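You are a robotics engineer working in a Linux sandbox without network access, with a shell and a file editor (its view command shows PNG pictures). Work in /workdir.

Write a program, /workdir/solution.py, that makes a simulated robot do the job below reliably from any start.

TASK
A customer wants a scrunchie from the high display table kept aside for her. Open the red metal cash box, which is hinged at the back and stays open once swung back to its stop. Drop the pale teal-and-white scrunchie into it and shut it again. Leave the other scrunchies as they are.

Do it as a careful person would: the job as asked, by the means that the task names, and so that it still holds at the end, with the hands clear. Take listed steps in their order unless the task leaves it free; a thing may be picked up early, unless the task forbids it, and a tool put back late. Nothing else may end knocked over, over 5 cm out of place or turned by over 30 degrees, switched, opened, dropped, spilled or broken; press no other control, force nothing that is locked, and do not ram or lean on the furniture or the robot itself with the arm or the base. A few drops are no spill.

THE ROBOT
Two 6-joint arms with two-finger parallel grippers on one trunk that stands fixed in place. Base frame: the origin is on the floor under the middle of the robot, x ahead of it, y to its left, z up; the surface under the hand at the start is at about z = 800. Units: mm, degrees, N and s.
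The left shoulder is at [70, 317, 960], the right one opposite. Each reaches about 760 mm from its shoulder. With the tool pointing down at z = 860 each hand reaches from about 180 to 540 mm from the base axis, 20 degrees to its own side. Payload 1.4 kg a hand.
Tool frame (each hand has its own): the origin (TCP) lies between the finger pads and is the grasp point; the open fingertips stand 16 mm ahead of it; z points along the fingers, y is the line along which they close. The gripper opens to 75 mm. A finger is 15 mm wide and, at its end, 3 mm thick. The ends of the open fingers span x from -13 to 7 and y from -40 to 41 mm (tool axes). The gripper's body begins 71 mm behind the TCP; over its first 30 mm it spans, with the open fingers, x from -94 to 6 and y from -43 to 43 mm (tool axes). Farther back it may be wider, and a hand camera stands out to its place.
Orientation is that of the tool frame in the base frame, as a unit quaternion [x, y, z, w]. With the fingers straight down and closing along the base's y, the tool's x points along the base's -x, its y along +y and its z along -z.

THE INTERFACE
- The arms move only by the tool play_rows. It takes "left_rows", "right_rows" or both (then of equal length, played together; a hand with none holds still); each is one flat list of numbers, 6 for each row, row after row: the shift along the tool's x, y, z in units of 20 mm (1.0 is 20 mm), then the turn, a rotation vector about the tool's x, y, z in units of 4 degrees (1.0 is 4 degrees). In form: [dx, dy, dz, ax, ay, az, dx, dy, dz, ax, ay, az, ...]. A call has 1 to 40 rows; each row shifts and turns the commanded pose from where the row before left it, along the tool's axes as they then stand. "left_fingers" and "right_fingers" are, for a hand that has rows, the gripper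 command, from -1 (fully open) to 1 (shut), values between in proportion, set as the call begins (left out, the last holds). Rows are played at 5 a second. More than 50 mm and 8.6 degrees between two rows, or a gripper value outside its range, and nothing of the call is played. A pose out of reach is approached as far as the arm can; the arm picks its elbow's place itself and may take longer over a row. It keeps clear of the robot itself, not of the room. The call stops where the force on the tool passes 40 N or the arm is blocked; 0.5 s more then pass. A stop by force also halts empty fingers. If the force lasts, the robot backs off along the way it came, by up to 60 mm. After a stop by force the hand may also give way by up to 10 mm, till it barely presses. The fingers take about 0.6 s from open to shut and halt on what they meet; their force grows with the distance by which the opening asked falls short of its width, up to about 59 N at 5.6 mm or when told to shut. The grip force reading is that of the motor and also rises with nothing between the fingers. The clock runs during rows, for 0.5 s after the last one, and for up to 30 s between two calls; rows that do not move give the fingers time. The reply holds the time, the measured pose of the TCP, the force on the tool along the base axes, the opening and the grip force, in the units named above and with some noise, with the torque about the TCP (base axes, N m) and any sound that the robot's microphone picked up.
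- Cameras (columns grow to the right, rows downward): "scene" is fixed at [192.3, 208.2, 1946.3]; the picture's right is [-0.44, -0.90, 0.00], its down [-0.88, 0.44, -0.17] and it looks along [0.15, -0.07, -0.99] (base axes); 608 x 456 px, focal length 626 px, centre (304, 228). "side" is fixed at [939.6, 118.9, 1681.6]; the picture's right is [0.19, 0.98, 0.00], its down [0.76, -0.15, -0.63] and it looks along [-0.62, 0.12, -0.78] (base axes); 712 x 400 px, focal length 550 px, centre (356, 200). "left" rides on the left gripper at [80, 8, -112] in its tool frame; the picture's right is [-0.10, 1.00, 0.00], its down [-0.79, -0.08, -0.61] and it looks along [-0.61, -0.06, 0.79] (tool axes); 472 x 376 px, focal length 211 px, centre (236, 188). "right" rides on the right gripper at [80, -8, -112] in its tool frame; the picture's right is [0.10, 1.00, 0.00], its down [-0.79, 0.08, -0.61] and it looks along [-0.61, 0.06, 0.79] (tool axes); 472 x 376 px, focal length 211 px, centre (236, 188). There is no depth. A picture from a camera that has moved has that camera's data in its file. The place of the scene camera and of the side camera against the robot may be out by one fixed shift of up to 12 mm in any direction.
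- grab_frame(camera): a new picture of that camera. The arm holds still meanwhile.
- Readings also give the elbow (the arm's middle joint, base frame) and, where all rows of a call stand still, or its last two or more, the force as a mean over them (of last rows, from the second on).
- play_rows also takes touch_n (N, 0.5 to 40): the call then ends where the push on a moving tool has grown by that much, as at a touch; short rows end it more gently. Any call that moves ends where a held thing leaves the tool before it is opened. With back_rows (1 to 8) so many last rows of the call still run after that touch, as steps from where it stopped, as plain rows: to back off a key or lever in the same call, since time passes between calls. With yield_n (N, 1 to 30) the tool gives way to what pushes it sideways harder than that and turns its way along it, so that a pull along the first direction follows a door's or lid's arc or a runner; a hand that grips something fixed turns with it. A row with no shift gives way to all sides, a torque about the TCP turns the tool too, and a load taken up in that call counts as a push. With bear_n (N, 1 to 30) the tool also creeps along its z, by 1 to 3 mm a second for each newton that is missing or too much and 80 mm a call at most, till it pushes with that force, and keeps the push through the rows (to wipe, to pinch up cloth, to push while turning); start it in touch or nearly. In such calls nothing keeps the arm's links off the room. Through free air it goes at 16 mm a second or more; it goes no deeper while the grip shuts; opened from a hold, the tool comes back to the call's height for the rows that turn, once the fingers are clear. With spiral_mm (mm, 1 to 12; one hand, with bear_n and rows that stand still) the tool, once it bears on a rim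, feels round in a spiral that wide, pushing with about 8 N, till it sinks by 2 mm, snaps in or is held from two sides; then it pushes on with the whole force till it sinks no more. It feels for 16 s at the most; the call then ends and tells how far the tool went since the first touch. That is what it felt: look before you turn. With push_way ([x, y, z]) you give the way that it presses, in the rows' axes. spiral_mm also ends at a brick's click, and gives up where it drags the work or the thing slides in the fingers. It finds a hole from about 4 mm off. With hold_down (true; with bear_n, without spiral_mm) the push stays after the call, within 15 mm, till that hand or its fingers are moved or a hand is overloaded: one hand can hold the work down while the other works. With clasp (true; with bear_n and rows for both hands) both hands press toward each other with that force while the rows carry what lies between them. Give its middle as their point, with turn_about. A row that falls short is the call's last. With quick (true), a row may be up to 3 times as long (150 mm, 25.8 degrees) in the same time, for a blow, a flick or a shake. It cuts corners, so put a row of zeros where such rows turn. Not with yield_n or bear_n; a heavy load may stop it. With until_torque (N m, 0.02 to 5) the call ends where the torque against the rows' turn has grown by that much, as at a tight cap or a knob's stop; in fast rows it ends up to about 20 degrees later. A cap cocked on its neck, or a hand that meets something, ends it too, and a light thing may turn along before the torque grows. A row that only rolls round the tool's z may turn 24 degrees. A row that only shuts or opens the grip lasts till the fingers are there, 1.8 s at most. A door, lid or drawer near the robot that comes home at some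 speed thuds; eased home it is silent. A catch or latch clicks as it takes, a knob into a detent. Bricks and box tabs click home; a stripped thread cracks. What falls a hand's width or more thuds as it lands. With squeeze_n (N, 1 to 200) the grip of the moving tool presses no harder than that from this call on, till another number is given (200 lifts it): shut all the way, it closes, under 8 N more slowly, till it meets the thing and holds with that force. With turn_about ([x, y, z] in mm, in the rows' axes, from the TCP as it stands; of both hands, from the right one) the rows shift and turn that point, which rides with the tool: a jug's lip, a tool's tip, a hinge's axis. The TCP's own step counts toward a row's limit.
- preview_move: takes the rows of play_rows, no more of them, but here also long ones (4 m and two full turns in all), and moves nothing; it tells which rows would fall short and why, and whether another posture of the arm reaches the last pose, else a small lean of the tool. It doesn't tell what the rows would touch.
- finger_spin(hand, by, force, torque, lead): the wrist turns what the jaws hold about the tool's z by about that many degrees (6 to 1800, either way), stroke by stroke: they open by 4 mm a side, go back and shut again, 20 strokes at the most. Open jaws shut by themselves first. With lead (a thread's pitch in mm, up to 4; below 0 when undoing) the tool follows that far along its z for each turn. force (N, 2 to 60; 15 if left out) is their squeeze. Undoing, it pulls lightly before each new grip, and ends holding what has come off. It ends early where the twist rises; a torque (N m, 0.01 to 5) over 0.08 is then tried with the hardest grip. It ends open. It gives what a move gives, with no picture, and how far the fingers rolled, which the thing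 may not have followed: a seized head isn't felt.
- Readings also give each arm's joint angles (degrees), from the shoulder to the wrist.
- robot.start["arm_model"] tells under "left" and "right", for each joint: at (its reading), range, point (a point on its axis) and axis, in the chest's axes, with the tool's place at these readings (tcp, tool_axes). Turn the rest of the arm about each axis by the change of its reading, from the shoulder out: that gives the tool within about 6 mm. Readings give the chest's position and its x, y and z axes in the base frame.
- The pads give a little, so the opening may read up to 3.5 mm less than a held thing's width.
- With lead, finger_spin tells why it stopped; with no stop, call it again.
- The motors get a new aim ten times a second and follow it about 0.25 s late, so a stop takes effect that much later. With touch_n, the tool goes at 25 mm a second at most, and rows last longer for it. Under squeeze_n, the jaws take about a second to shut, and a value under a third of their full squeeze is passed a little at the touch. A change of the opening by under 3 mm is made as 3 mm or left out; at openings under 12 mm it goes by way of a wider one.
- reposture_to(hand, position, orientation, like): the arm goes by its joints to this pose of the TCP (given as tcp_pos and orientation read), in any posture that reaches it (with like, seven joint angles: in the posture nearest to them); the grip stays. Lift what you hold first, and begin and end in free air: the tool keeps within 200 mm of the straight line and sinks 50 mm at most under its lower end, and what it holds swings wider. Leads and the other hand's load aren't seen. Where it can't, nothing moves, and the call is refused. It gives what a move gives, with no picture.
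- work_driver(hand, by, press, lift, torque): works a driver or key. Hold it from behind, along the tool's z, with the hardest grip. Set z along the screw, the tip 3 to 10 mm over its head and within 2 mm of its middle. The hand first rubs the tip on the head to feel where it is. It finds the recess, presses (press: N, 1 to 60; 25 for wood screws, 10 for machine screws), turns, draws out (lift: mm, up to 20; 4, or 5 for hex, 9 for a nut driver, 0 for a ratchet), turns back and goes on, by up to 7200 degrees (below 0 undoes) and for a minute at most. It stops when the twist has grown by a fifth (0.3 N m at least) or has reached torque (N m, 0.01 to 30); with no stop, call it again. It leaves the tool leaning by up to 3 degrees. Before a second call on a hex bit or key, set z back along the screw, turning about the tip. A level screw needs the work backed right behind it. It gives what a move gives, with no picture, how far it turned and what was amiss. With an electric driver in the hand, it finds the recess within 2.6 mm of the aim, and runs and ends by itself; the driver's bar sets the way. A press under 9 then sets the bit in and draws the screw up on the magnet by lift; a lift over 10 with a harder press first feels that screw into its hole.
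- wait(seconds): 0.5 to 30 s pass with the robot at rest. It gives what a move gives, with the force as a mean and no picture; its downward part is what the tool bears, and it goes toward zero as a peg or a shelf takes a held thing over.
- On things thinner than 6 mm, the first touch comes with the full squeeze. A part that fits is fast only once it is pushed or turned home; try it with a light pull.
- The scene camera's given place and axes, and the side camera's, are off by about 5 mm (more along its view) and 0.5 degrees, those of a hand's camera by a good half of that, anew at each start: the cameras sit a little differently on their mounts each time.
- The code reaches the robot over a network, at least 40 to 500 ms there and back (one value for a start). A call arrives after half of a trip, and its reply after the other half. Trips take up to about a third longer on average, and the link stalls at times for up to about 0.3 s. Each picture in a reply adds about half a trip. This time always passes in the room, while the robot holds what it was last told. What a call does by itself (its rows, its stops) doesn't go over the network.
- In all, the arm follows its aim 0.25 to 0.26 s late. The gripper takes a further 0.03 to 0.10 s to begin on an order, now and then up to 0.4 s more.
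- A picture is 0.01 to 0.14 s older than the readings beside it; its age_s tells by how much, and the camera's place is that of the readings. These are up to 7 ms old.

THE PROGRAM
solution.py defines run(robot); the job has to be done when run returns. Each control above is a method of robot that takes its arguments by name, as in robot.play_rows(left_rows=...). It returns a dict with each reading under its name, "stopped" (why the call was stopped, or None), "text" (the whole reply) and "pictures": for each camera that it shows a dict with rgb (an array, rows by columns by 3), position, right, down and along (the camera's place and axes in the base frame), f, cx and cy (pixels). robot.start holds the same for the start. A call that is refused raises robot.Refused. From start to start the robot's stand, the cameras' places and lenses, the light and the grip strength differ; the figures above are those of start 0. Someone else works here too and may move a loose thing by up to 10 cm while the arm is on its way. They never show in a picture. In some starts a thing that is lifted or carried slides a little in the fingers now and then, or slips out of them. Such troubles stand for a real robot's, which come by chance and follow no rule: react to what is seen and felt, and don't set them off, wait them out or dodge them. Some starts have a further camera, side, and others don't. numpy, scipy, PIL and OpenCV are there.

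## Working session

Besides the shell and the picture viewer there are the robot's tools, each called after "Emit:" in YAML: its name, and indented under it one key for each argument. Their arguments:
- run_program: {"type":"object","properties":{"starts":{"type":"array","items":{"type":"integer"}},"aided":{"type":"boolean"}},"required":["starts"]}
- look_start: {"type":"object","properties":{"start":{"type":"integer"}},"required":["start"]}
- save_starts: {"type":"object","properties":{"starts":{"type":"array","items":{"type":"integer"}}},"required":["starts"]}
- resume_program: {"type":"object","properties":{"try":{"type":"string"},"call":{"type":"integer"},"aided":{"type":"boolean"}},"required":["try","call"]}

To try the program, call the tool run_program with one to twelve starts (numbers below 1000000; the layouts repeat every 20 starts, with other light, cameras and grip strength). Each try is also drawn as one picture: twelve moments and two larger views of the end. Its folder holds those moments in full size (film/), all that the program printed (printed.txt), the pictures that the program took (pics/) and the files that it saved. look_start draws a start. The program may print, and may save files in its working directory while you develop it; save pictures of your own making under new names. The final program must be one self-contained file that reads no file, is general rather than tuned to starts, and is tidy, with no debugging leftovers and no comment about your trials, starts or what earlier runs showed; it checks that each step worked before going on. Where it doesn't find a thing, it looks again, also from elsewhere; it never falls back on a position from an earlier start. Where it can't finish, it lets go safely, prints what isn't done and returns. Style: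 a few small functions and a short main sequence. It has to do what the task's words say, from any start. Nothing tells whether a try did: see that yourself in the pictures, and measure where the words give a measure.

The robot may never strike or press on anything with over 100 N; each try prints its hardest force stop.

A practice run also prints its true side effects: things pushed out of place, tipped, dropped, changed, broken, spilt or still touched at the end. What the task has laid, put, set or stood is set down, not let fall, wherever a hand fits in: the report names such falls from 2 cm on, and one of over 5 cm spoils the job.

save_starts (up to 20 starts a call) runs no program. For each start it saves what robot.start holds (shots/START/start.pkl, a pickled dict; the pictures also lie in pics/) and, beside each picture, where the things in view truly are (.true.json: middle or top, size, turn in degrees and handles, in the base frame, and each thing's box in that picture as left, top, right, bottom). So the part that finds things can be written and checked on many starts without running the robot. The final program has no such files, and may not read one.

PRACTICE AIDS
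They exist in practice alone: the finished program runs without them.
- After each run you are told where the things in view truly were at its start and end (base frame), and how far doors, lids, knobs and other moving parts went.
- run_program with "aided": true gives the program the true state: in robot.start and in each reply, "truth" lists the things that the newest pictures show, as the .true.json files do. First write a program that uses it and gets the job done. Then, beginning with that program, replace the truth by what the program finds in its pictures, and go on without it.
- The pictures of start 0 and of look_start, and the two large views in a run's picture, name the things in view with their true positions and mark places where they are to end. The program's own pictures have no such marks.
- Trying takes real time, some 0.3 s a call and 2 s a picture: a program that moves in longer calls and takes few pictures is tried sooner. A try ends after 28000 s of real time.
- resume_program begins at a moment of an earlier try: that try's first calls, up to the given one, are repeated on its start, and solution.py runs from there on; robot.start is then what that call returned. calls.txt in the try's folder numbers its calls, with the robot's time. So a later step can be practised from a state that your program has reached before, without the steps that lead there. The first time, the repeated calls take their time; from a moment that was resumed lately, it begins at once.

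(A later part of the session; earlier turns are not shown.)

Emit:
run_program:
  starts: [0,1,2,3,4,5,42,47]
  aided: true

```text
start 0: the program ran to its end; ended at 269 s after 171 calls; force stops 1, the hardest at 40 N; side effects: float box lid was changed; picture: runs/056_start0/film.png
truly, at the start (base frame, mm): scrunchie middle [426.0, 403.0, 971.0], turned -10.0 degrees; cash box middle [386.0, 172.0, 826.0], turned -79.0 degrees; zip pouch middle [432.0, -236.0, 857.0], turned 100.0 degrees; shoe riser middle [444.0, -478.0, 828.0], turned 100.0 degrees; sneaker middle [445.0, -483.0, 904.0], turned 94.0 degrees; scrunchie middle [387.0, 432.0, 943.0], turned -110.0 degrees; scrunchie middle [418.0, 531.0, 943.0], turned -160.0 degrees; quilted handbag middle [414.0, -46.0, 880.0], turned 100.0 degrees; woven shoulder bag middle [365.0, -59.0, 1072.0], turned 100.0 degrees; pedestal tray middle [451.0, 463.0, 873.0], turned 100.0 degrees; scrunchie middle [456.0, 492.0, 971.0], turned -60.0 degrees; visor middle [618.0, -192.0, 836.0], turned 96.0 degrees; sneaker middle [585.0, -471.0, 848.0], turned 92.0 degrees; sweater on a hanger middle [85.0, 871.0, 941.0], turned 86.0 degrees; sweater on a hanger middle [40.0, 875.0, 941.0], turned 86.0 degrees; scrunchie middle [488.0, 398.0, 943.0], turned 100.0 degrees
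truly, at the end (base frame, mm): scrunchie middle [255.0, 392.0, 813.0], turned -161.0 degrees; cash box middle [373.0, 173.0, 827.0], turned -81.0 degrees; scrunchie middle [387.0, 432.0, 943.0], turned -110.0 degrees; scrunchie middle [418.0, 531.0, 943.0], turned -160.0 degrees; scrunchie middle [456.0, 492.0, 971.0], turned -60.0 degrees; woven shoulder bag middle [365.0, -59.0, 1072.0], turned 100.0 degrees; pedestal tray middle [451.0, 463.0, 873.0], turned 100.0 degrees; zip pouch middle [432.0, -236.0, 857.0], turned 100.0 degrees; scrunchie middle [488.0, 398.0, 943.0], turned 100.0 degrees; scrunchie middle [514.0, 495.0, 943.0], turned 150.0 degrees; quilted handbag middle [414.0, -46.0, 880.0], turned 100.0 degrees; sneaker middle [445.0, -483.0, 904.0], turned 94.0 degrees; shoe riser middle [444.0, -478.0, 828.0], turned 100.0 degrees; cash box lid middle [501.0, 195.0, 934.0], turned to 105.0 degrees (shut 0.0, open 105.0); trucker cap middle [414.0, -24.0, 1292.0], turned 110.0 degrees; sunglasses middle [563.0, 419.0, 826.0], turned 82.0 degrees
truly, parts that move: cash box lid turns from 0 (shut) to 105 (open) degrees: -0 at the start, -0 to 105 on the way, 105 at the end
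['scene', 'side']
drop at 1.14
Not done: put the teal scrunchie into it, shut the cash box

start 1: the program ran to its end; ended at 272 s after 175 calls; force stops 1, the hardest at 40 N; side effects: scrunchie was dropped, not set down; picture: runs/056_start1/film.png
truly, at the start (base frame, mm): scrunchie middle [497.0, 473.0, 971.0], turned -10.0 degrees; cash box middle [457.0, 243.0, 826.0], turned -79.0 degrees; shoe riser middle [515.0, -407.0, 828.0], turned 100.0 degrees; sneaker middle [516.0, -412.0, 904.0], turned 94.0 degrees; zip pouch middle [503.0, -165.0, 857.0], turned 100.0 degrees; sneaker middle [656.0, -400.0, 848.0], turned 92.0 degrees; scrunchie middle [458.0, 502.0, 943.0], turned -110.0 degrees; scrunchie middle [489.0, 601.0, 943.0], turned -160.0 degrees; sweater on a hanger middle [156.0, 942.0, 941.0], turned 86.0 degrees; sweater on a hanger middle [111.0, 945.0, 941.0], turned 86.0 degrees; quilted handbag middle [484.0, 25.0, 880.0], turned 100.0 degrees; sweater on a hanger middle [65.0, 949.0, 941.0], turned 86.0 degrees; visor middle [689.0, -121.0, 836.0], turned 96.0 degrees; woven shoulder bag middle [436.0, 11.0, 1072.0], turned 100.0 degrees; pedestal tray middle [521.0, 534.0, 873.0], turned 100.0 degrees; scrunchie middle [526.0, 563.0, 971.0], turned -60.0 degrees
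truly, at the end (base frame, mm): scrunchie middle [404.0, 306.0, 819.0], turned -43.0 degrees; cash box middle [447.0, 252.0, 827.0], turned -78.0 degrees; scrunchie middle [457.0, 502.0, 943.0], turned -110.0 degrees; scrunchie middle [489.0, 601.0, 943.0], turned -160.0 degrees; scrunchie middle [526.0, 563.0, 971.0], turned -60.0 degrees; pedestal tray middle [521.0, 534.0, 873.0], turned 100.0 degrees; zip pouch middle [503.0, -165.0, 857.0], turned 100.0 degrees; scrunchie middle [559.0, 470.0, 943.0], turned 100.0 degrees; woven shoulder bag middle [436.0, 11.0, 1072.0], turned 100.0 degrees; sneaker middle [516.0, -412.0, 904.0], turned 94.0 degrees; cash box lid middle [445.0, 251.0, 876.0], turned to -0.0 degrees (shut 0.0, open 105.0); shoe riser middle [515.0, -407.0, 828.0], turned 100.0 degrees; scrunchie middle [585.0, 565.0, 943.0], turned 150.0 degrees; quilted handbag middle [484.0, 25.0, 880.0], turned 100.0 degrees
truly, parts that move: cash box lid turns from 0 (shut) to 105 (open) degrees: -0 at the start, -0 to 105 on the way, -0 at the end
['scene']
drop at 1.25
Done.

start 2: the program ran to its end; ended at 271 s after 152 calls; force stops 0; side effects: none; picture: runs/056_start2/film.png
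truly, at the start (base frame, mm): scrunchie middle [461.0, 438.0, 971.0], turned -10.0 degrees; cash box middle [422.0, 208.0, 826.0], turned -79.0 degrees; zip pouch middle [467.0, -201.0, 857.0], turned 100.0 degrees; shoe riser middle [479.0, -443.0, 828.0], turned 100.0 degrees; sneaker middle [480.0, -448.0, 904.0], turned 94.0 degrees; scrunchie middle [423.0, 467.0, 943.0], turned -110.0 degrees; scrunchie middle [454.0, 566.0, 943.0], turned -160.0 degrees; quilted handbag middle [449.0, -10.0, 880.0], turned 100.0 degrees; woven shoulder bag middle [401.0, -24.0, 1072.0], turned 100.0 degrees; pedestal tray middle [486.0, 498.0, 873.0], turned 100.0 degrees; scrunchie middle [491.0, 528.0, 971.0], turned -60.0 degrees; sneaker middle [620.0, -436.0, 848.0], turned 92.0 degrees; sweater on a hanger middle [121.0, 907.0, 941.0], turned 86.0 degrees; visor middle [654.0, -157.0, 836.0], turned 96.0 degrees; sweater on a hanger middle [75.0, 910.0, 941.0], turned 86.0 degrees; scrunchie middle [523.0, 434.0, 943.0], turned 100.0 degrees
truly, at the end (base frame, mm): scrunchie middle [431.0, 217.0, 817.0], turned -16.0 degrees; cash box middle [430.0, 209.0, 827.0], turned -79.0 degrees; scrunchie middle [422.0, 468.0, 943.0], turned -110.0 degrees; scrunchie middle [454.0, 566.0, 943.0], turned -160.0 degrees; zip pouch middle [467.0, -201.0, 857.0], turned 100.0 degrees; scrunchie middle [491.0, 528.0, 971.0], turned -60.0 degrees; woven shoulder bag middle [401.0, -24.0, 1072.0], turned 100.0 degrees; pedestal tray middle [486.0, 498.0, 873.0], turned 100.0 degrees; scrunchie middle [524.0, 434.0, 943.0], turned 100.0 degrees; sneaker middle [480.0, -448.0, 904.0], turned 94.0 degrees; shoe riser middle [479.0, -443.0, 828.0], turned 100.0 degrees; scrunchie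 middle [550.0, 530.0, 943.0], turned 150.0 degrees; quilted handbag middle [449.0, -11.0, 880.0], turned 100.0 degrees; cash box lid middle [427.0, 209.0, 876.0], turned to -0.0 degrees (shut 0.0, open 105.0)
truly, parts that move: cash box lid turns from 0 (shut) to 105 (open) degrees: -0 at the start, -0 to 105 on the way, -0 at the end
['scene', 'side']
drop at 0.34
Done.

start 3: the program ran to its end; ended at 656 s after 353 calls; force stops 2, the hardest at 56 N; side effects: float box lid was changed; picture: runs/056_start3/film.png
truly, at the start (base frame, mm): scrunchie middle [426.0, 403.0, 971.0], turned -10.0 degrees; cash box middle [386.0, 172.0, 826.0], turned -79.0 degrees; zip pouch middle [432.0, -236.0, 857.0], turned 100.0 degrees; shoe riser middle [444.0, -478.0, 828.0], turned 100.0 degrees; sneaker middle [445.0, -483.0, 904.0], turned 94.0 degrees; scrunchie middle [387.0, 432.0, 943.0], turned -110.0 degrees; scrunchie middle [418.0, 531.0, 943.0], turned -160.0 degrees; quilted handbag middle [414.0, -46.0, 880.0], turned 100.0 degrees; woven shoulder bag middle [365.0, -59.0, 1072.0], turned 100.0 degrees; pedestal tray middle [451.0, 463.0, 873.0], turned 100.0 degrees; scrunchie middle [456.0, 492.0, 971.0], turned -60.0 degrees; visor middle [618.0, -192.0, 836.0], turned 96.0 degrees; sneaker middle [585.0, -471.0, 848.0], turned 92.0 degrees; scrunchie middle [488.0, 398.0, 943.0], turned 100.0 degrees; scrunchie middle [514.0, 495.0, 943.0], turned 150.0 degrees; sweater on a hanger middle [85.0, 871.0, 941.0], turned 86.0 degrees
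truly, at the end (base frame, mm): scrunchie middle [351.0, 124.0, 817.0], turned -13.0 degrees; cash box middle [363.0, 169.0, 827.0], turned -70.0 degrees; scrunchie middle [386.0, 437.0, 943.0], turned -111.0 degrees; scrunchie middle [418.0, 531.0, 943.0], turned -160.0 degrees; woven shoulder bag middle [365.0, -60.0, 1072.0], turned 96.0 degrees; zip pouch middle [432.0, -236.0, 857.0], turned 100.0 degrees; scrunchie middle [456.0, 493.0, 971.0], turned -59.0 degrees; pedestal tray middle [451.0, 463.0, 873.0], turned 100.0 degrees; scrunchie middle [492.0, 399.0, 943.0], turned 100.0 degrees; quilted handbag middle [414.0, -49.0, 880.0], turned 101.0 degrees; scrunchie middle [514.0, 495.0, 943.0], turned 150.0 degrees; sneaker middle [445.0, -483.0, 904.0], turned 94.0 degrees; shoe riser middle [444.0, -478.0, 828.0], turned 100.0 degrees; cash box lid middle [485.0, 213.0, 934.0], turned to 105.0 degrees (shut 0.0, open 105.0); trucker cap middle [414.0, -24.0, 1292.0], turned 110.0 degrees; visor middle [618.0, -192.0, 836.0], turned 96.0 degrees
truly, parts that move: cash box lid turns from 0 (shut) to 105 (open) degrees: -0 at the start, -0 to 105 on the way, 105 at the end
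['scene', 'side']
drop at -0.2
Not done: shut the cash box

start 4: the program ran to its end; ended at 281 s after 175 calls; force stops 0; side effects: none; picture: runs/056_start4/film.png
truly, at the start (base frame, mm): scrunchie middle [497.0, 473.0, 971.0], turned -10.0 degrees; cash box middle [457.0, 243.0, 826.0], turned -79.0 degrees; shoe riser middle [515.0, -407.0, 828.0], turned 100.0 degrees; sneaker middle [516.0, -412.0, 904.0], turned 94.0 degrees; zip pouch middle [503.0, -165.0, 857.0], turned 100.0 degrees; sneaker middle [656.0, -400.0, 848.0], turned 92.0 degrees; scrunchie middle [458.0, 502.0, 943.0], turned -110.0 degrees; scrunchie middle [489.0, 601.0, 943.0], turned -160.0 degrees; sweater on a hanger middle [156.0, 942.0, 941.0], turned 86.0 degrees; sweater on a hanger middle [111.0, 945.0, 941.0], turned 86.0 degrees; quilted handbag middle [484.0, 25.0, 880.0], turned 100.0 degrees; visor middle [689.0, -121.0, 836.0], turned 96.0 degrees; pedestal tray middle [521.0, 534.0, 873.0], turned 100.0 degrees; sweater on a hanger middle [65.0, 949.0, 941.0], turned 86.0 degrees; woven shoulder bag middle [436.0, 11.0, 1072.0], turned 100.0 degrees; scrunchie middle [526.0, 563.0, 971.0], turned -60.0 degrees
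truly, at the end (base frame, mm): scrunchie middle [473.0, 202.0, 817.0], turned -27.0 degrees; cash box middle [455.0, 244.0, 826.0], turned -77.0 degrees; scrunchie middle [457.0, 502.0, 943.0], turned -110.0 degrees; scrunchie middle [489.0, 601.0, 943.0], turned -160.0 degrees; zip pouch middle [503.0, -165.0, 857.0], turned 100.0 degrees; scrunchie middle [526.0, 563.0, 971.0], turned -60.0 degrees; sneaker middle [516.0, -412.0, 904.0], turned 94.0 degrees; woven shoulder bag middle [436.0, 11.0, 1072.0], turned 100.0 degrees; pedestal tray middle [521.0, 534.0, 873.0], turned 100.0 degrees; shoe riser middle [515.0, -407.0, 828.0], turned 100.0 degrees; scrunchie middle [560.0, 470.0, 943.0], turned 100.0 degrees; cash box lid middle [452.0, 244.0, 876.0], turned to -0.0 degrees (shut 0.0, open 105.0); scrunchie middle [585.0, 565.0, 943.0], turned 150.0 degrees; quilted handbag middle [484.0, 25.0, 880.0], turned 100.0 degrees
truly, parts that move: cash box lid turns from 0 (shut) to 105 (open) degrees: -0 at the start, -0 to 105 on the way, -0 at the end
['scene']
drop at 0.12
Done.

start 5: the program ran to its end; ended at 234 s after 149 calls; force stops 0; side effects: none; picture: runs/056_start5/film.png
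truly, at the start (base frame, mm): scrunchie middle [461.0, 438.0, 971.0], turned -10.0 degrees; cash box middle [422.0, 208.0, 826.0], turned -79.0 degrees; zip pouch middle [467.0, -201.0, 857.0], turned 100.0 degrees; shoe riser middle [479.0, -443.0, 828.0], turned 100.0 degrees; sneaker middle [480.0, -448.0, 904.0], turned 94.0 degrees; scrunchie middle [423.0, 467.0, 943.0], turned -110.0 degrees; scrunchie middle [454.0, 566.0, 943.0], turned -160.0 degrees; quilted handbag middle [449.0, -10.0, 880.0], turned 100.0 degrees; woven shoulder bag middle [401.0, -24.0, 1072.0], turned 100.0 degrees; pedestal tray middle [486.0, 498.0, 873.0], turned 100.0 degrees; scrunchie middle [491.0, 528.0, 971.0], turned -60.0 degrees; sneaker middle [620.0, -436.0, 848.0], turned 92.0 degrees; visor middle [654.0, -157.0, 836.0], turned 96.0 degrees; sweater on a hanger middle [121.0, 907.0, 941.0], turned 86.0 degrees; scrunchie middle [523.0, 434.0, 943.0], turned 100.0 degrees; sweater on a hanger middle [75.0, 910.0, 941.0], turned 86.0 degrees
truly, at the end (base frame, mm): scrunchie middle [422.0, 212.0, 817.0], turned -15.0 degrees; cash box middle [420.0, 207.0, 827.0], turned -78.0 degrees; scrunchie middle [423.0, 468.0, 943.0], turned -110.0 degrees; scrunchie middle [454.0, 566.0, 943.0], turned -160.0 degrees; scrunchie middle [491.0, 528.0, 971.0], turned -60.0 degrees; zip pouch middle [467.0, -201.0, 857.0], turned 100.0 degrees; pedestal tray middle [486.0, 498.0, 873.0], turned 100.0 degrees; woven shoulder bag middle [401.0, -24.0, 1072.0], turned 100.0 degrees; scrunchie middle [523.0, 434.0, 943.0], turned 100.0 degrees; sneaker middle [480.0, -448.0, 904.0], turned 94.0 degrees; shoe riser middle [479.0, -443.0, 828.0], turned 100.0 degrees; scrunchie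 middle [550.0, 530.0, 943.0], turned 150.0 degrees; cash box lid middle [418.0, 207.0, 876.0], turned to -0.0 degrees (shut 0.0, open 105.0); quilted handbag middle [449.0, -11.0, 880.0], turned 100.0 degrees
truly, parts that move: cash box lid turns from 0 (shut) to 105 (open) degrees: -0 at the start, -0 to 105 on the way, -0 at the end
['scene']
drop at 0.31
Done.

start 42: the program ran to its end; ended at 349 s after 182 calls; force stops 0; side effects: none; picture: runs/056_start42/film.png
truly, at the start (base frame, mm): scrunchie middle [461.0, 438.0, 971.0], turned -10.0 degrees; cash box middle [422.0, 208.0, 826.0], turned -79.0 degrees; zip pouch middle [467.0, -201.0, 857.0], turned 100.0 degrees; shoe riser middle [479.0, -443.0, 828.0], turned 100.0 degrees; sneaker middle [480.0, -448.0, 904.0], turned 94.0 degrees; scrunchie middle [423.0, 467.0, 943.0], turned -110.0 degrees; scrunchie middle [454.0, 566.0, 943.0], turned -160.0 degrees; quilted handbag middle [449.0, -10.0, 880.0], turned 100.0 degrees; woven shoulder bag middle [401.0, -24.0, 1072.0], turned 100.0 degrees; pedestal tray middle [486.0, 498.0, 873.0], turned 100.0 degrees; scrunchie middle [491.0, 528.0, 971.0], turned -60.0 degrees; sneaker middle [620.0, -436.0, 848.0], turned 92.0 degrees; sweater on a hanger middle [121.0, 907.0, 941.0], turned 86.0 degrees; visor middle [654.0, -157.0, 836.0], turned 96.0 degrees; sweater on a hanger middle [75.0, 910.0, 941.0], turned 86.0 degrees; scrunchie middle [523.0, 434.0, 943.0], turned 100.0 degrees
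truly, at the end (base frame, mm): scrunchie middle [431.0, 179.0, 817.0], turned 5.0 degrees; cash box middle [422.0, 210.0, 826.0], turned -77.0 degrees; scrunchie middle [423.0, 474.0, 943.0], turned -111.0 degrees; scrunchie middle [453.0, 566.0, 943.0], turned -160.0 degrees; zip pouch middle [467.0, -201.0, 857.0], turned 100.0 degrees; scrunchie middle [490.0, 528.0, 971.0], turned -60.0 degrees; woven shoulder bag middle [401.0, -24.0, 1072.0], turned 100.0 degrees; pedestal tray middle [486.0, 498.0, 873.0], turned 100.0 degrees; sneaker middle [480.0, -448.0, 904.0], turned 94.0 degrees; scrunchie middle [525.0, 435.0, 943.0], turned 99.0 degrees; shoe riser middle [479.0, -443.0, 828.0], turned 100.0 degrees; scrunchie middle [549.0, 530.0, 943.0], turned 150.0 degrees; quilted handbag middle [449.0, -10.0, 880.0], turned 100.0 degrees; cash box lid middle [420.0, 210.0, 876.0], turned to -0.0 degrees (shut 0.0, open 105.0)
truly, parts that move: cash box lid turns from 0 (shut) to 105 (open) degrees: -0 at the start, -0 to 105 on the way, -0 at the end
['scene']
drop at -0.08
Done.

start 47: the program ran to its end; ended at 255 s after 148 calls; force stops 0; side effects: none; picture: runs/056_start47/film.png
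truly, at the start (base frame, mm): scrunchie middle [497.0, 473.0, 971.0], turned -10.0 degrees; cash box middle [457.0, 243.0, 826.0], turned -79.0 degrees; shoe riser middle [515.0, -407.0, 828.0], turned 100.0 degrees; sneaker middle [516.0, -412.0, 904.0], turned 94.0 degrees; zip pouch middle [503.0, -165.0, 857.0], turned 100.0 degrees; sneaker middle [656.0, -400.0, 848.0], turned 92.0 degrees; scrunchie middle [458.0, 502.0, 943.0], turned -110.0 degrees; scrunchie middle [489.0, 601.0, 943.0], turned -160.0 degrees; sweater on a hanger middle [156.0, 942.0, 941.0], turned 86.0 degrees; quilted handbag middle [484.0, 25.0, 880.0], turned 100.0 degrees; visor middle [689.0, -121.0, 836.0], turned 96.0 degrees; sweater on a hanger middle [111.0, 945.0, 941.0], turned 86.0 degrees; pedestal tray middle [521.0, 534.0, 873.0], turned 100.0 degrees; woven shoulder bag middle [436.0, 11.0, 1072.0], turned 100.0 degrees; scrunchie middle [526.0, 563.0, 971.0], turned -60.0 degrees; sweater on a hanger middle [65.0, 949.0, 941.0], turned 86.0 degrees
truly, at the end (base frame, mm): scrunchie middle [456.0, 248.0, 817.0], turned -10.0 degrees; cash box middle [455.0, 242.0, 827.0], turned -78.0 degrees; scrunchie middle [460.0, 507.0, 943.0], turned -105.0 degrees; scrunchie middle [489.0, 601.0, 943.0], turned -160.0 degrees; scrunchie middle [526.0, 563.0, 971.0], turned -60.0 degrees; zip pouch middle [503.0, -165.0, 857.0], turned 100.0 degrees; pedestal tray middle [521.0, 534.0, 873.0], turned 100.0 degrees; sneaker middle [516.0, -412.0, 904.0], turned 94.0 degrees; scrunchie middle [559.0, 469.0, 943.0], turned 100.0 degrees; shoe riser middle [515.0, -407.0, 828.0], turned 100.0 degrees; cash box lid middle [452.0, 241.0, 876.0], turned to -0.0 degrees (shut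 0.0, open 105.0); woven shoulder bag middle [436.0, 11.0, 1072.0], turned 100.0 degrees; scrunchie middle [585.0, 565.0, 943.0], turned 150.0 degrees; quilted handbag middle [484.0, 24.0, 880.0], turned 100.0 degrees
truly, parts that move: cash box lid turns from 0 (shut) to 105 (open) degrees: -0 at the start, -0 to 105 on the way, -0 at the end
['scene', 'side']
drop at 0.48
Done.
```

```bash
cd /workdir; for s in 0 1 3; do echo == $s; grep -A200 "^DROP" runs/056_start$s/out.txt | grep -v "would fall" | cut -c1-165 | head -$([ $s = 3 ] && echo 110 || echo 50); done
```

```text
== 0
DROP 1.1
  fit18 box left 0.61 ['1.51+1.00'] sh 0.90 tilt 0.0 lid 106.1/105.0 err [ 7.4  1.   0.4 -0.5]
  fit19 box left 0.56 ['1.01+0.00', '1.42+1.00'] sh 0.86 tilt 0.0 lid 105.9/105.0 err [ 7.  -0.2  0.4 -0.3]
  fit20 scr left 0.22 in box [ 0.  0. 16.] sh 0.00 [1.9] lean [0. 0.]/0 err [ 125.  -219.2    3.4]
TRY put the teal scrunchie into it
  fit21 scr scene 0.80 [-68 104] sh 0.00 [1.] lean [0. 0.]/0 err [10.2 -2.8  4.4]
  fit22 scr side 0.44 [-4 -4] sh 0.00 [1.] lean [0. 0.]/0 err [ 8.7 -7.9 16.8]
  fit23 scr left 0.58 [4 0] sh 0.00 [1.] lean [0. 0.]/0 err [ 8.8 -5.  15.2]
  fit24 scr left 0.62 [0 0] sh 0.00 [1.] lean [0. 0.]/0 err [ 8.8 -5.  15.2]
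  fit25 scr left 0.71 0.90 0.77 0.75 0.82 0.50 0.43 0.58 sh 0.90 [-9.8] lean [0.  0.7]/0 err [17.3 -3.7 -2.4]
pitch 50
  ! 114 left hand OOR: row 5 (row 5: joint 4 at its end (1 is at the shoulder); short by 17.0 mm and 4.0 deg
  ! 115 left hand OOR: row 14 (row 14: the arm would meet the robot's body; short by 7.0 mm and 0.0 degrees)
  ! 116 left hand OOR: row 9 (row 9: joint 4 at its end (1 is at the shoulder); short by 10.0 mm and 0.0 deg
  fit26 box left 0.55 ['1.05+0.03', '1.43+1.00'] sh 0.89 tilt 0.0 lid 105.4/105.0 err [ 4.3 -1.5  0.3 -0.7]
  fit27 scr left 0.22 in box [-119.7  -61.5   15.5] sh 0.41 [-9.8] lean [0. 0.]/0 err [  13.6 -298.6    2.9]
TRY put the teal scrunchie into it
  fit28 scr scene 0.79 [-68 104] sh 0.00 [1.] lean [0. 0.]/0 err [10.4 -2.8  4.4]
  fit29 scr side 0.43 [-4 -4] sh 0.00 [1.] lean [0. 0.]/0 err [ 8.8 -8.  16.9]
  fit30 scr left 0.58 [ 4 -4] sh 0.00 [1.] lean [0. 0.]/0 err [ 6.4 -4.7 11.4]
  fit31 scr left 0.60 [0 0] sh 0.00 [1.] lean [0. 0.]/0 err [ 6.4 -4.7 11.4]
  fit32 scr left 0.69 0.87 0.73 0.73 0.77 0.54 0.42 0.58 sh 0.87 [-10.2] lean [-0.   1.1]/0 err [15.5 -3.4 -0.9]
pitch 50
  ! 131 left hand OOR: row 4 (row 4: joint 4 at its end (1 is at the shoulder); short by 17.0 mm and 4.0 deg
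  ! 132 left hand OOR: row 15 (row 15: the arm would meet the robot's body; short by 7.0 mm and 0.0 degrees)
  ! 133 left hand OOR: row 9 (row 9: joint 4 at its end (1 is at the shoulder); short by 11.0 mm and 0.0 deg
  fit33 box left 0.54 ['1.13+0.00', '1.39+0.91'] sh 0.86 tilt 0.0 lid 105.4/105.0 err [ 2.2 -1.6  0.2 -0.9]
  fit34 scr left 0.23 in box [-113.4   -8.1   15.6] sh 0.45 [-10.3] lean [0. 0.]/0 err [   9.9 -244.6    2.7]
TRY put the teal scrunchie into it
  fit35 scr scene 0.80 [-68 104] sh 0.00 [1.] lean [0. 0.]/0 err [10.4 -2.9  4.4]
  fit36 scr side 0.43 [-4 -4] sh 0.00 [1.] lean [0. 0.]/0 err [ 8.9 -8.  16.9]
  fit37 scr left 0.64 [ 0 -4] sh 0.00 [1.] lean [0. 0.]/0 err [ 6.2 -7.7 13. ]
  fit38 scr left 0.63 [ 0 -4] sh 0.00 [1.] lean [0. 0.]/0 err [ 4.8 -7.5 11.1]
  fit39 scr left 0.72 0.88 0.78 0.77 0.80 0.81 0.53 0.54 sh 0.88 [-8.5] lean [0.  0.6]/0 err [12.4 -6.  -4. ]
pitch 50
  ! 147 left hand OOR: row 5 (row 5: joint 4 at its end (1 is at the shoulder); short by 14.0 mm and 4.0 deg
  ! 148 left hand OOR: row 14 (row 14: the arm would meet the robot's body; short by 6.0 mm and 0.0 degrees)
  ! 149 left hand OOR: row 9 (row 9: joint 4 at its end (1 is at the shoulder); short by 10.0 mm and 0.0 deg
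  fit40 box left 0.55 ['1.08+0.04', '1.44+0.96'] sh 0.89 tilt 0.0 lid 105.5/105.0 err [ 0.7 -2.7  0.1 -0.6]
  fit41 scr left 0.21 in box [-115.8  -61.2   16.1] sh 0.38 [-8.5] lean [0. 0.]/0 err [  13.9 -299.     3.2]
TRY put the teal scrunchie into it
  fit42 scr scene 0.80 [-68 104] sh 0.00 [1.] lean [0. 0.]/0 err [10.4 -3.   4.4]
  fit43 scr side 0.45 [0 0] sh 0.00 [1.] lean [0. 0.]/0 err [10.4 -3.   4.4]
  fit44 scr left 0.69 [-4 -4] sh 0.00 [1.] lean [0. 0.]/0 err [ 7.6 -5.1  2.2]
  fit45 scr left 0.66 [ 0 -4] sh 0.00 [1.] lean [0. 0.]/0 err [ 6.1 -5.   0.1]
  fit46 scr left 0.82 0.83 0.78 0.79 0.85 0.82 0.54 0.67 sh 0.85 [-4.6] lean [ 5.  12.1]/0 err [ 9.4 -7.  -2.1]
pitch 50
  ! 163 left hand OOR: row 5 (row 5: joint 4 at its end (1 is at the shoulder); short by 17.0 mm and 4.0 deg
  ! 164 left hand OOR: row 13 (row 13: the arm would meet the robot's body; short by 7.0 mm and 0.0 degrees)
  ! 165 left hand OOR: row 8 (row 8: joint 4 at its end (1 is at the shoulder); short by 11.0 mm and 0.0 deg
== 1
DROP 1.2
  fit25 box left 0.58 ['1.44+1.00'] sh 0.86 tilt 0.0 lid 104.4/105.0 err [13.3 -6.3 -1.2 -0.9]
  fit26 box left 0.44 ['0.98+0.00', '1.30+1.00'] sh 0.86 tilt 0.0 lid 106.0/105.0 err [10.6 -4.9 -1.1 -0.8]
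  fit27 scr left 0.45 in box [-26.2  63.4  19.9] sh 0.95 [-2.] lean [0. 0.]/180 err [16.2 -2.1 -0.5]
TRY shut the cash box
  fit28 box left 0.49 ['0.92+0.00', '1.33+1.00'] sh 0.84 tilt 0.0 lid 105.9/105.0 err [11.4 -4.8 -1.1 -0.7]
  fit29 box left 0.43 ['1.18+0.99'] sh 0.74 tilt 0.0 lid 105.4/105.0 err [-6.9 -4.7 -1.6 -1.3]
caged  l [141.8  53.1 176.4] F[ 4.1 -1.7  2. ] w62.0 box [-8.2 10.7  1. ] 1.0 0 lid 105.0
tipped  l [ 45.5  54.6 178.1] F[ 3.7 -1.3  1.4] w62.0 box [-8.2 10.7  1. ] 1.0 0 lid 57.2
  ! 167 heard: click
low  l [-47.7  56.8  85.7] F[-0.5 -0.5  1.3] w62.0 box [-8.2 10.7  1. ] 1.0 0 lid -0.0
down  l [-50.   54.9  75. ] F[ 0.1 -0.   1.9] w62.0 box [-8.2 10.7  1. ] 1.0 0 lid -0.0
  fit30 box left 0.69 ['1.50+0.95', '0.77+0.07'] sh 0.81 tilt 0.0 lid 0.2/-0.0 err [-2.9 -1.3 -1.6 -1.2]
end  l [-88.8  -1.2 189.4] F[-1.7  0.3 -1.5] w75.0 box [-8.1 10.7  1. ] 1.0 0 lid -0.0
== 3
DROP -0.2
  fit54 box left 0.57 ['1.35+0.99'] sh 0.78 tilt -0.0 lid 105.7/105.0 err [ 3.3 -8.1  3.6 -0.3]
  fit55 box left 0.48 ['1.02+0.01', '1.35+0.99'] sh 0.87 tilt 0.0 lid 105.5/105.0 err [ 3.4 -8.9  3.6 -0.3]
  fit56 scr left 0.36 in box [-20.3 -32.   17.7] sh 0.16 [2.9] lean [0. 0.]/29 err [ -19.2 -268.4 -143.8]
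TRY put the teal scrunchie into it
  fit57 scr scene 0.91 [-124  -48] sh 0.00 [1.] lean [0. 0.]/29 err [  72.8   32.7 -138.7]
  fit58 scr side 0.88 [-12 -68] sh 0.00 [1.] lean [0. 0.]/29 err [ 27.9   0.3 -28.3]
  fit59 scr left 0.72 [-4  8] sh 0.00 [1.] lean [0. 0.]/29 err [ 23.5  -1.7 -10.5]
  fit60 scr left 0.70 [12  4] sh 0.00 [1.] lean [0. 0.]/29 err [16.3  1.1  1.9]
  fit61 scr left 0.93 0.51 0.80 0.81 0.79 0.81 0.42 0.79 sh 0.81 [2.7] lean [27.9  8.8]/29 err [10.3  0.8 10.8]
pitch 73
  fit62 scr left 0.90 0.87 sh 0.87 [3.1] lean [28.   9.1]/29 err [10.3  0.6 10.9]
servo [ 6.9 -5.7 22.6] [0. 0. 0.]
  fit63 scr left 0.96 0.86 sh 0.86 [3.2] lean [28.1  9.2]/29 err [10.3  0.5 10.8]
servo [ 1.8 -2.1  7.2] [ 5.2 -2.6 14.7]
  fit64 scr left 0.99 0.86 sh 0.86 [3.3] lean [28.1  9.2]/29 err [10.5  0.3 10.8]
servo [ 1.  -1.8  1.7] [ 6.7 -3.7 19.4]
down [ -6.6  22.7 -11. ] [3.5 1.6 1.8]
grip 21.8
  fit65 box left 0.50 ['1.34+0.86'] sh 0.84 tilt 0.0 lid 105.9/105.0 err [ 4.  -8.1  3.4  0.2]
laid  l [-33.4  -7.2  27.4] F[-2.3  2.8 16.2] w16.5 box [5.8 2.7 1. ] 2.0 0 lid 105.0
  fit66 box left 0.42 ['0.96+0.01', '1.28+0.99'] sh 0.86 tilt 0.0 lid 105.0/105.0 err [ 3.1 -8.   3.4  0.2]
  fit67 scr left 0.67 in box [-13.1 -40.3   5.7] sh 0.94 [3.] lean [0. 0.]/0 err [17.9 -6.9 -7.3]
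TRY shut the cash box
  fit68 box left 0.43 ['0.95+0.01', '1.27+0.99'] sh 0.84 tilt 0.0 lid 105.0/105.0 err [ 3.1 -8.3  3.4  0.1]
  fit69 box left 0.58 ['1.44+0.98'] sh 0.86 tilt -0.0 lid 103.4/105.0 err [ 7.2 -4.2  3.5  0.6]
caged  l [120.   58.4 152.3] F[ 0.2 -0.7  2.2] w62.1 box [9.9 2.7 9. ] 2.0 7 lid 105.0
tipped  l [ 34.8  60.8 161.3] F[ 3.2 -1.6  1. ] w62.1 box [5.8 2.7 1. ] 2.0 0 lid 105.0
low  l [-63.3  62.5  80.3] F[0.9 1.4 1.5] w62.1 box [5.8 2.7 1. ] 2.0 0 lid 105.0
down  l [-61.2  59.2  77.9] F[-0.1 -0.5  6.7] w61.9 box [5.8 2.7 1. ] 2.0 0 lid 105.0
  fit70 box left 0.38 ['0.91+0.00', '1.22+0.99'] sh 0.84 tilt -0.0 lid 105.0/105.0 err [ 7.1 -6.9  3.5  0.5]
TRY shut the cash box
  fit71 box left 0.43 ['0.95+0.01', '1.25+0.99'] sh 0.82 tilt -0.0 lid 105.0/105.0 err [ 5.7 -7.9  3.5  0.2]
  fit72 box left 0.56 ['1.43+0.99'] sh 0.87 tilt -0.0 lid 103.8/105.0 err [ 7.  -5.6  3.5  0.5]
caged  l [121.5  60.3 154.9] F[ 1.5 -1.2  3.6] w62.8 box [5.8 2.6 9. ] 3.0 6 lid 105.0
tipped  l [ 34.   60.8 162.6] F[ 3.  -2.8  1.9] w62.9 box [2.7 2.4 1. ] 3.0 0 lid 105.0
low  l [-61.8  62.6  82.1] F[0.5 2.4 4.2] w62.8 box [2.7 2.4 1. ] 3.0 0 lid 105.0
down  l [-61.6  59.9  80.3] F[-0.1  0.4  8.5] w62.5 box [2.7 2.4 1. ] 3.0 0 lid 105.0
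  fit73 box left 0.37 ['0.90+0.00', '1.20+1.00'] sh 0.82 tilt -0.0 lid 105.0/105.0 err [ 8.6 -6.8  3.5  0.8]
TRY shut the cash box
  fit74 box left 0.42 ['0.92+0.00', '1.23+1.00'] sh 0.81 tilt -0.0 lid 105.0/105.0 err [ 6.9 -7.5  3.5  0.5]
  fit75 box left 0.55 ['1.42+0.98'] sh 0.87 tilt -0.0 lid 103.5/105.0 err [ 8.2 -5.8  3.4  0.9]
caged  l [120.9  61.1 155.1] F[-1.2 -1.   2.3] w62.9 box [-0.4  2.2  8. ] 4.0 5 lid 105.0
tipped  l [ 35.   62.6 162.6] F[1.5 0.2 1.2] w63.0 box [-3.6  2.1  1. ] 4.0 0 lid 105.0
low  l [-61.9  63.6  82.8] F[2.1 0.  3.7] w62.9 box [-3.6  2.1  1. ] 4.0 0 lid 105.0
down  l [-60.6  60.2  80.8] F[-0.6  1.5  9.6] w62.6 box [-3.6  2.1  1. ] 4.0 0 lid 105.0
  fit76 box left 0.36 ['0.91+0.00', '1.23+1.00'] sh 0.87 tilt -0.0 lid 105.0/105.0 err [ 9.3 -6.9  3.5  0.2]
TRY shut the cash box
  fit77 box left 0.42 ['0.89+0.01', '1.32+0.99'] sh 0.90 tilt -0.0 lid 105.0/105.0 err [ 7.6 -8.   3.5 -0.1]
  fit78 box left 0.53 ['1.38+0.97'] sh 0.85 tilt -0.0 lid 103.9/105.0 err [ 8.1 -5.9  3.5  0.5]
caged  l [121.5  60.3 156.9] F[-1.8 -0.3  2.4] w62.5 box [-7.6  2.4  7. ] 6.0 5 lid 105.0
tipped  l [ 33.8  62.  163.4] F[ 4.7 -4.   2.8] w62.6 box [-10.8   2.3   1. ] 6.0 0 lid 105.0
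low  l [-62.   63.9  82.5] F[1.5 0.3 3.4] w62.5 box [-10.8   2.3   1. ] 6.0 0 lid 105.0
down  l [-61.3  61.6  81.5] F[-0.1  0.   9.2] w62.1 box [-10.8   2.3   1. ] 6.0 0 lid 105.0
  fit79 box left 0.39 ['0.91+0.00', '1.27+1.00'] sh 0.88 tilt -0.0 lid 105.0/105.0 err [10.2 -6.7  3.5 -0.6]
TRY shut the cash box
  fit80 box left 0.42 ['0.95+0.01', '1.33+0.99'] sh 0.91 tilt -0.0 lid 105.0/105.0 err [ 8.4 -7.3  3.5 -0.8]
  fit81 box left 0.51 ['1.33+0.98'] sh 0.82 tilt -0.0 lid 104.1/105.0 err [ 8.  -6.4  3.5 -0.4]
caged  l [121.2  61.1 157.6] F[-2.5 -0.9  3.2] w63.7 box [-13.6   3.5   7. ] 8.0 5 lid 105.0
tipped  l [ 36.   61.6 163.6] F[ 3.4 -2.1  1.8] w63.7 box [-16.7   3.5   1. ] 8.0 0 lid 105.0
low  l [-61.9  64.8  83.1] F[ 2.3 -0.5  0.1] w63.7 box [-16.7   3.5   1. ] 8.0 0 lid 105.0
down  l [-61.3  62.5  81.3] F[-0.3  0.5  8.4] w63.2 box [-16.7   3.5   1. ] 8.0 0 lid 105.0
  fit82 box left 0.39 ['0.94+0.01', '1.28+1.00'] sh 0.89 tilt -0.0 lid 105.0/105.0 err [10.6 -6.5  3.5 -0.4]
end  l [-86.4  11.1 180.1] F[-2.3  2.4 -2.4] w75.0 box [-22.7   4.9   1. ] 9.0 0 lid 105.0
```

```bash
cd /workdir; grep -B200 "^DROP" runs/056_start3/out.txt | grep -v "would fall\|  fit" | cut -c1-185 | head -120
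```

```text
  ! 2 left hand OOR: row 10 (row 10: joint 4 at its end (1 is at the shoulder); short by 10.0 mm and 0.0 d
TRY open the cash box
servo [ 5.4 -1.5  0.7] [0. 0. 0.]
servo [ 0.4 -3.5  1.1] [ 3.6 -0.2  0.4]
servo [-1.3 -0.1 -0.2] [ 4.4 -2.4  1.1]
pinch 69.7 [-85.4   0.5  55.8]
tilt [29.4  2.4  6.2]  l [-47.4   5.6  75.7] F[-7.9  3.6 -6.2] w69.8 box [38.6 -0.8 11.2] -1.0 8 lid 0.1
tilt [6.9 0.2 2.5]  l [-25.    3.2  79.5] F[-6.7  2.5 -6.2] w69.8 box [59.5 -3.1 13.3] -1.0 9 lid 0.1
foot False 0.1
  ! 27 stopped in row 17 (right hand): the force on the tool passed its limit at 40 N (the readings are fro
foot False 0.1
slide [-57.5   0.2] 3.4  l [-92.5   0.   52.8] F[ 0.6 -0.2 -2.5] w69.8 box [55.7 -0.7 18.6] -1.0 8 lid 0.1
slide [-15.2   3.5] 3.2  l [-92.1   0.   52.1] F[ 6.9 -3.5  0.2] w69.8 box [25.9  0.4  6.5] 1.0 0 lid 11.0
slide [1.6 0.6] 0.3  l [-92.   0.  52.] F[ 6.1 -2.6 -1. ] w69.8 box [11.3  2.6  3.7] 1.0 0 lid 12.2
  ! 33 heard: click
TRY open the cash box
servo [35.5 -7.2 -5.1] [0. 0. 0.]
servo [14.1 -6.4  3.4] [23.5 -0.5 -3.3]
servo [ 5.5 -2.5  4.5] [33.3 -3.  -1.1]
servo [ 0.1 -0.1  0.8] [37.1 -3.9  1.8]
pinch 69.6 [-86.4  -0.2  55. ]
  ! 56 stopped in row 9 (left hand): the held thing left the tool; the commanded pose is now the measured o
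tilt [87.5  5.6 12.5]  l [-60.    8.4  69.5] F[-0.1 -0.5  0.3] w0.0 box [-8.   7.3  1. ] -1.0 0 lid -0.0
foot False -0.0
slide [17.1 -5.6] 0.4  l [-92.8   0.   53.6] F[-0.1 -0.5  0.3] w0.0 box [-8.2  7.2  0.2] -1.0 0 lid -0.0
TRY open the cash box
servo [-1.7 -1.3  2.6] [0. 0. 0.]
servo [-3.2 -2.2  0.4] [-1.  -1.   1.7]
servo [-1.4 -1.5  0.2] [-2.8 -2.8  1.9]
servo [ 0.7 -0.8  2. ] [-3.5 -3.9  2. ]
pinch 69.5 [-83.8   0.4  57.6]
tilt [23.   0.7  6.6]  l [-30.    1.7  73.2] F[-7.4  3.2 -6.2] w69.7 box [48.4  6.6 10.8] 0.0 7 lid 0.1
tilt [ 6.6 -0.7  1.9]  l [-13.7   0.6  78.1] F[-6.9  2.6 -6.4] w69.7 box [62.4  5.5 13. ] 1.0 9 lid 0.1
foot False 0.1
  ! 87 stopped in row 14 (right hand): the force on the tool passed its limit at 56 N (the readings are fro
foot False 0.2
slide [-56.6  -0.8] 1.5  l [-92.4   0.1  52.6] F[-0.4 -1.2 -3. ] w69.7 box [58.2  4.4 16.2] 1.0 6 lid 0.2
slide [-17.9   4.2] 2.9  l [-91.9   0.   51.9] F[ 7.1 -2.9 -3.5] w69.7 box [30.7  3.1  7.1] 3.0 0 lid 9.4
slide [1.  0.7] 0.3  l [-91.9   0.   51.8] F[ 5.7  0.8 -1.8] w69.7 box [13.3  7.3  3.9] 3.0 0 lid 10.1
  ! 93 heard: click
TRY open the cash box
servo [29.9 -7.6  6. ] [0. 0. 0.]
servo [ 9.1 -7.   4. ] [20.1 -0.7  3.9]
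servo [ 3.5 -1.9  2.4] [26.8 -3.9  6.5]
servo [-0.  -0.3  0.6] [29.3 -4.6  8.1]
pinch 69.7 [-85.6   0.5  55.7]
tilt [38.2  4.2  0.7]  l [-37.1   1.5  80.7] F[-9.5  2.1  2.9] w69.7 box [32.7  5.6 14.1] 1.0 10 lid 0.0
tilt [8.4 0.3 2.4]  l [-7.1 -0.5 79.2] F[-10.6   3.5   1.3] w69.7 box [62.7  2.5 13.3] 0.0 10 lid 0.0
foot False 0.0
servo [  4.9 -12.6 -11.3] [0. 0. 0.]
servo [-1.3 -2.6 -4.5] [ 3.2 -7.8 -7.8]
servo [ 1.8 -5.  -3.7] [  2.1  -9.7 -10.6]
servo [-2.2  0.5  2. ] [  3.4 -12.8 -13.1]
stem3  l [-91.9  -0.6  53.1] F[-7.4  1.2  0.6] w69.7 h4p66 r [-77.6   2.8  19.1] F[-7.8 -1.6  5.2] w51.7 h24p15 box [59.6  5.5 23. ] 0.0 10 lid 0.0
pull 10 7.0 58  l [-99.5  -3.4  50.2] F[12.8 -2.2 -0.8] w69.7 h2p67 r [-77.9   4.5  18. ] F[-16.4 -10.4   7.2] w50.9 h24p15 box [59.8  5.5 22. ] 0.0 9 lid 0.1
foot False 0.1
pull 16 8.3 76  l [-96.2  -0.2  48.9] F[22.8 -1.7 -4.5] w69.7 h1p68 r [-70.5   7.3  19.7] F[-19.4  -9.2   7.6] w50.4 h25p16 box [60.4  7.4 19.4] 0.0 7 lid 0.2
foot False 0.2
pull 22 9.6 95  l [-95.   -0.6  52.1] F[27.9 -1.1 -4.3] w69.6 h0p69 r [-66.7   6.6  21.9] F[-24.4  -9.8  10. ] w49.8 h25p17 box [59.8  7.9 17.9] 0.0 6 lid 0.2
foot False 0.2
pull 23 10.9 98  l [-92.6  -1.5  55.9] F[29.  -0.  -4.2] w69.7 h-1p68 r [-64.5   7.2  22.5] F[-24.3  -9.1   9.8] w49.6 h25p18 box [63.9  7.9  9. ] 0.0 0 lid 7.3
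foot False 7.3
pull 23 11.2 98  l [-92.4   0.   54.9] F[26.3  0.5 -3.9] w69.7 h-1p67 r [-63.9   8.8  20.3] F[-24.8 -10.6  10.4] w49.7 h25p17 box [63.7  7.9 10.1] 0.0 0 lid 7.9
foot False 7.9
pull 23 12.5 98  l [-92.2   0.2  54.3] F[22.7  2.5 -5.5] w69.7 h-1p66 r [-63.5   8.8  18.9] F[-25.3 -10.4  10. ] w49.8 h25p16 box [64.6  7.7 11. ] 0.0 0 lid 8.4
foot True 8.4
pull end  l [-87.    3.   48.2] F[ 5.2 -0.4  3.5] w69.8 h1p65 r [-69.1  15.9  23.1] F[-6.7 -9.   0.7] w51.1 h26p15 box [64.5  7.7 11.5] 0.0 0 lid 6.7
foot False 5.6
slide [-49.6  -3.5] 2.7  l [-92.6  -0.   53.2] F[ 3.6  0.4 -0.2] w69.8 box [62.1  7.7  7.6] 0.0 0 lid 5.6
slide [-2.2  3.5] 4.1  l [-92.7  -0.   53.4] F[ 6.6 -0.9 -2. ] w69.7 box [16.2 -0.2  2.2] 3.0 0 lid 3.6
  ! 148 heard: click
TRY open the cash box
servo [30.4 -8.8  7.6] [0. 0. 0.]
servo [ 8.3 -4.4  2.2] [20.5 -1.7  5. ]
servo [ 2.3 -2.2  2.1] [26.4 -3.4  6.4]
servo [-0.1 -1.3  1.1] [28.1 -4.4  7.7]
servo [ 0.2 -0.3  0.6] [28.2 -5.3  8.4]
pinch 69.7 [-85.4   0.6  55.5]
tilt [36.1  2.9  2.3]  l [-38.9   5.4  76.4] F[-9.2  2.2  1.6] w69.7 box [37.   2.  12.1] 0.0 8 lid 0.0
tilt [9.8 1.6 2.3]  l [-13.    1.7  76.4] F[-9.5  2.3  2.1] w69.7 box [62.7 -2.  12.2] 0.0 9 lid 0.0
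foot False 0.0
servo [  4.3 -15.6 -14.1] [0. 0. 0.]
servo [-1.4 -2.  -4. ] [ 3.2 -9.8 -9.5]
servo [-1.  -1.6 -1. ] [  2.1 -11.3 -11.9]
stem3  l [-91.5  -0.2  52.2] F[-6.1  0.8  0.9] w69.7 h4p67 r [-81.    4.3  22. ] F[-9.5 -3.7  5.4] w51.6 h25p16 box [61.4 -0.6 21. ] 0.0 8 lid 0.0
pull 10 7.0 57  l [-99.1  -2.4  48.9] F[12.4 -3.9 -1.1] w69.7 h1p68 r [-81.3   6.   21.2] F[-16.9 -10.8   7.6] w50.7 h25p16 box [61.9  0.4 19.1] 0.0 7 lid 0.1
foot False 0.1
pull 16 8.3 75  l [-95.4  -0.7  52.3] F[21.5 -0.7 -2.9] w69.6 h0p69 r [-74.5   7.3  23.9] F[-20.5  -9.7   8.8] w49.9 h26p17 box [62.2  1.5 17.8] 0.0 7 lid 0.2
foot False 0.2
pull 22 9.6 93  l [-94.8  -1.   53. ] F[28.2 -0.9 -3.5] w69.6 h-0p69 r [-70.7   6.9  23.8] F[-25.8 -10.3   9.3] w49.6 h26p18 box [62.3  1.6 17.5] 0.0 6 lid 0.4
foot False 0.4
pull 23 10.9 96  l [-92.9  -0.9  56.2] F[29.4 -0.8 -3.7] w69.8 h-1p68 r [-68.9   8.5  23.8] F[-26.5 -12.3  10.6] w49.5 h26p18 box [65.5  2.6  8.9] 0.0 0 lid 7.4
foot False 7.4
pull 23 11.2 96  l [-92.5  -0.1  54. ] F[26.8  0.1 -4.4] w69.8 h-1p67 r [-68.    9.5  21.1] F[-28.1 -14.   11.1] w49.6 h26p17 box [65.3  2.7 10.2] 0.0 0 lid 7.7
foot False 7.7
pull 23 12.5 96  l [-92.2  -0.1  53.6] F[24.1  1.2 -5.3] w69.8 h-1p66 r [-67.9   9.5  20.4] F[-26.7 -12.2  10.4] w49.6 h26p16 box [65.1  1.7 10.5] 0.0 0 lid 7.9
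foot False 7.9
pull 23 13.8 96  l [-92.2  -0.   55.7] F[23.3  1.4 -5.3] w69.8 h-1p66 r [-68.1   9.6  20. ] F[-27.2 -12.3  10.5] w49.7 h26p16 box [66.   1.6 10.9] 0.0 0 lid 8.8
foot True 8.8
pull end  l [-86.9   3.   49.7] F[ 4.7 -1.1  4.1] w69.8 h0p64 r [-73.6  17.   22.3] F[-8.7 -9.4  2.7] w50.7 h27p15 box [65.8  1.6 12. ] 0.0 0 lid 7.7
foot True 6.4
foot True 15.6
slide [-53.   -2.1] 3.8  l [-85.1   0.  101.1] F[ 6.4 -3.1 -2.8] w69.8 box [53.   3.8  1. ] -1.0 0 lid 15.6
slide [-7.3  0.6] 0.2  l [-84.1  -0.  104. ] F[ 6.2 -2.6 -1.9] w69.7 box [9.6 2.  1. ] 2.0 0 lid 16.7
swing 76 70  l [131.8   5.  212.3] F[-4.8  2.3  3.8] w69.4 box [6.7 2.6 1. ] 2.0 1 lid 105.0
TRY put the teal scrunchie into it
pitch 73
servo [ 9.5 -1.5 26. ] [0. 0. 0.]
servo [ 1.4 -1.   7.6] [ 6.3  0.4 16.9]
servo [ 0.5 -1.1  4.3] [ 7.3  0.  21.8]
down [ -5.6 -27.2 -12.1] [4.8 1.  1.6]
grip 22.6
DROP -0.2
```

```bash
cd /workdir; grep -h "stopped\|  ! .*force" runs/056_start[01]/out.txt | cut -c1-200; cat tools/replay.py | head -40; cat tools/v2.py
```

```text
  ! 54 stopped in row 3 (right hand): the force on the tool passed its limit at 40 N (the readings are from
  ! 44 stopped in row 3 (left hand): the held thing left the tool; the commanded pose is now the measured o
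  ! 103 stopped in row 3 (right hand): the force on the tool passed its limit at 40 N (the readings are from
  ! 123 stopped in row 40 (left hand): the held thing left the tool; the commanded pose is now the measured 
import pickle,os,sys,copy,numpy as np,cv2
def replay(run,src=None):
    """re-runs a try's program on its logged replies; gives the module and (label,belief,left,right,last views) at each view"""
    d='/workdir/runs/'+run; L=pickle.load(open(d+'/log.pkl','rb')); os.makedirs('/tmp/rp',exist_ok=True); os.chdir('/tmp/rp')
    m={}; exec(open(src or d+'/solution.py').read(),m); it=iter(L[1:]); got=[]
    class Fake:
        start=L[0]; Refused=KeyError
        def __getattr__(s,n): return lambda **k: next(it)
    view=m['Rig'].view
    def v(s,c):
        r=view(s,c); got.append((r,s.belief.copy(),copy.copy(s.left),copy.copy(s.right))); return r
    m['Rig'].view=v
    try: m['run'](Fake())
    except StopIteration: pass
    os.chdir('/workdir'); return m,got
def wire(m,view,belief,parts,k=3,gamma=.55):
    im=cv2.resize(view.rgb,None,fx=k,fy=k,interpolation=cv2.INTER_CUBIC).clip(0,255); im=(255*(im/255.)**gamma).astype(np.uint8)[...,::-1].copy()
    for (solid,fr),col in parts:
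        for (a,b),(f,g) in zip(solid.ends,solid.faces):
            if solid.planes[f,:3]@solid.planes[g,:3]>.999: continue
            u=(view.pixels(belief,fr,[a,b])+.5)*k-.5
            cv2.line(im,tuple(np.int32(u[0]*8)),tuple(np.int32(u[1]*8)),col,1,cv2.LINE_AA,3)
    return im[::-1,::-1]
import pickle, numpy as np, sys
np.set_printoptions(precision=1, suppress=True)
exec(open('src/a_see.py').read())
log=pickle.load(open(f'runs/{sys.argv[1]}/log.pkl','rb'))
for k in range(int(sys.argv[2]),int(sys.argv[3])):
    r=log[k]
    if 'left_tcp_pos' not in r: print(k,'-'); continue
    R=Rotation.from_quat(r['left_orientation']).as_matrix()
    T={t['name']:t for t in r.get('truth',[])}
    print(k,r['time'],np.array(r['left_tcp_pos']),'p%.0f'%-np.degrees(np.arcsin(R[2,2])),'F',r['left_ft_force'],'w',r['left_width'],r['left_finger_force'],r['stopped'],list(r['pictures']))
```

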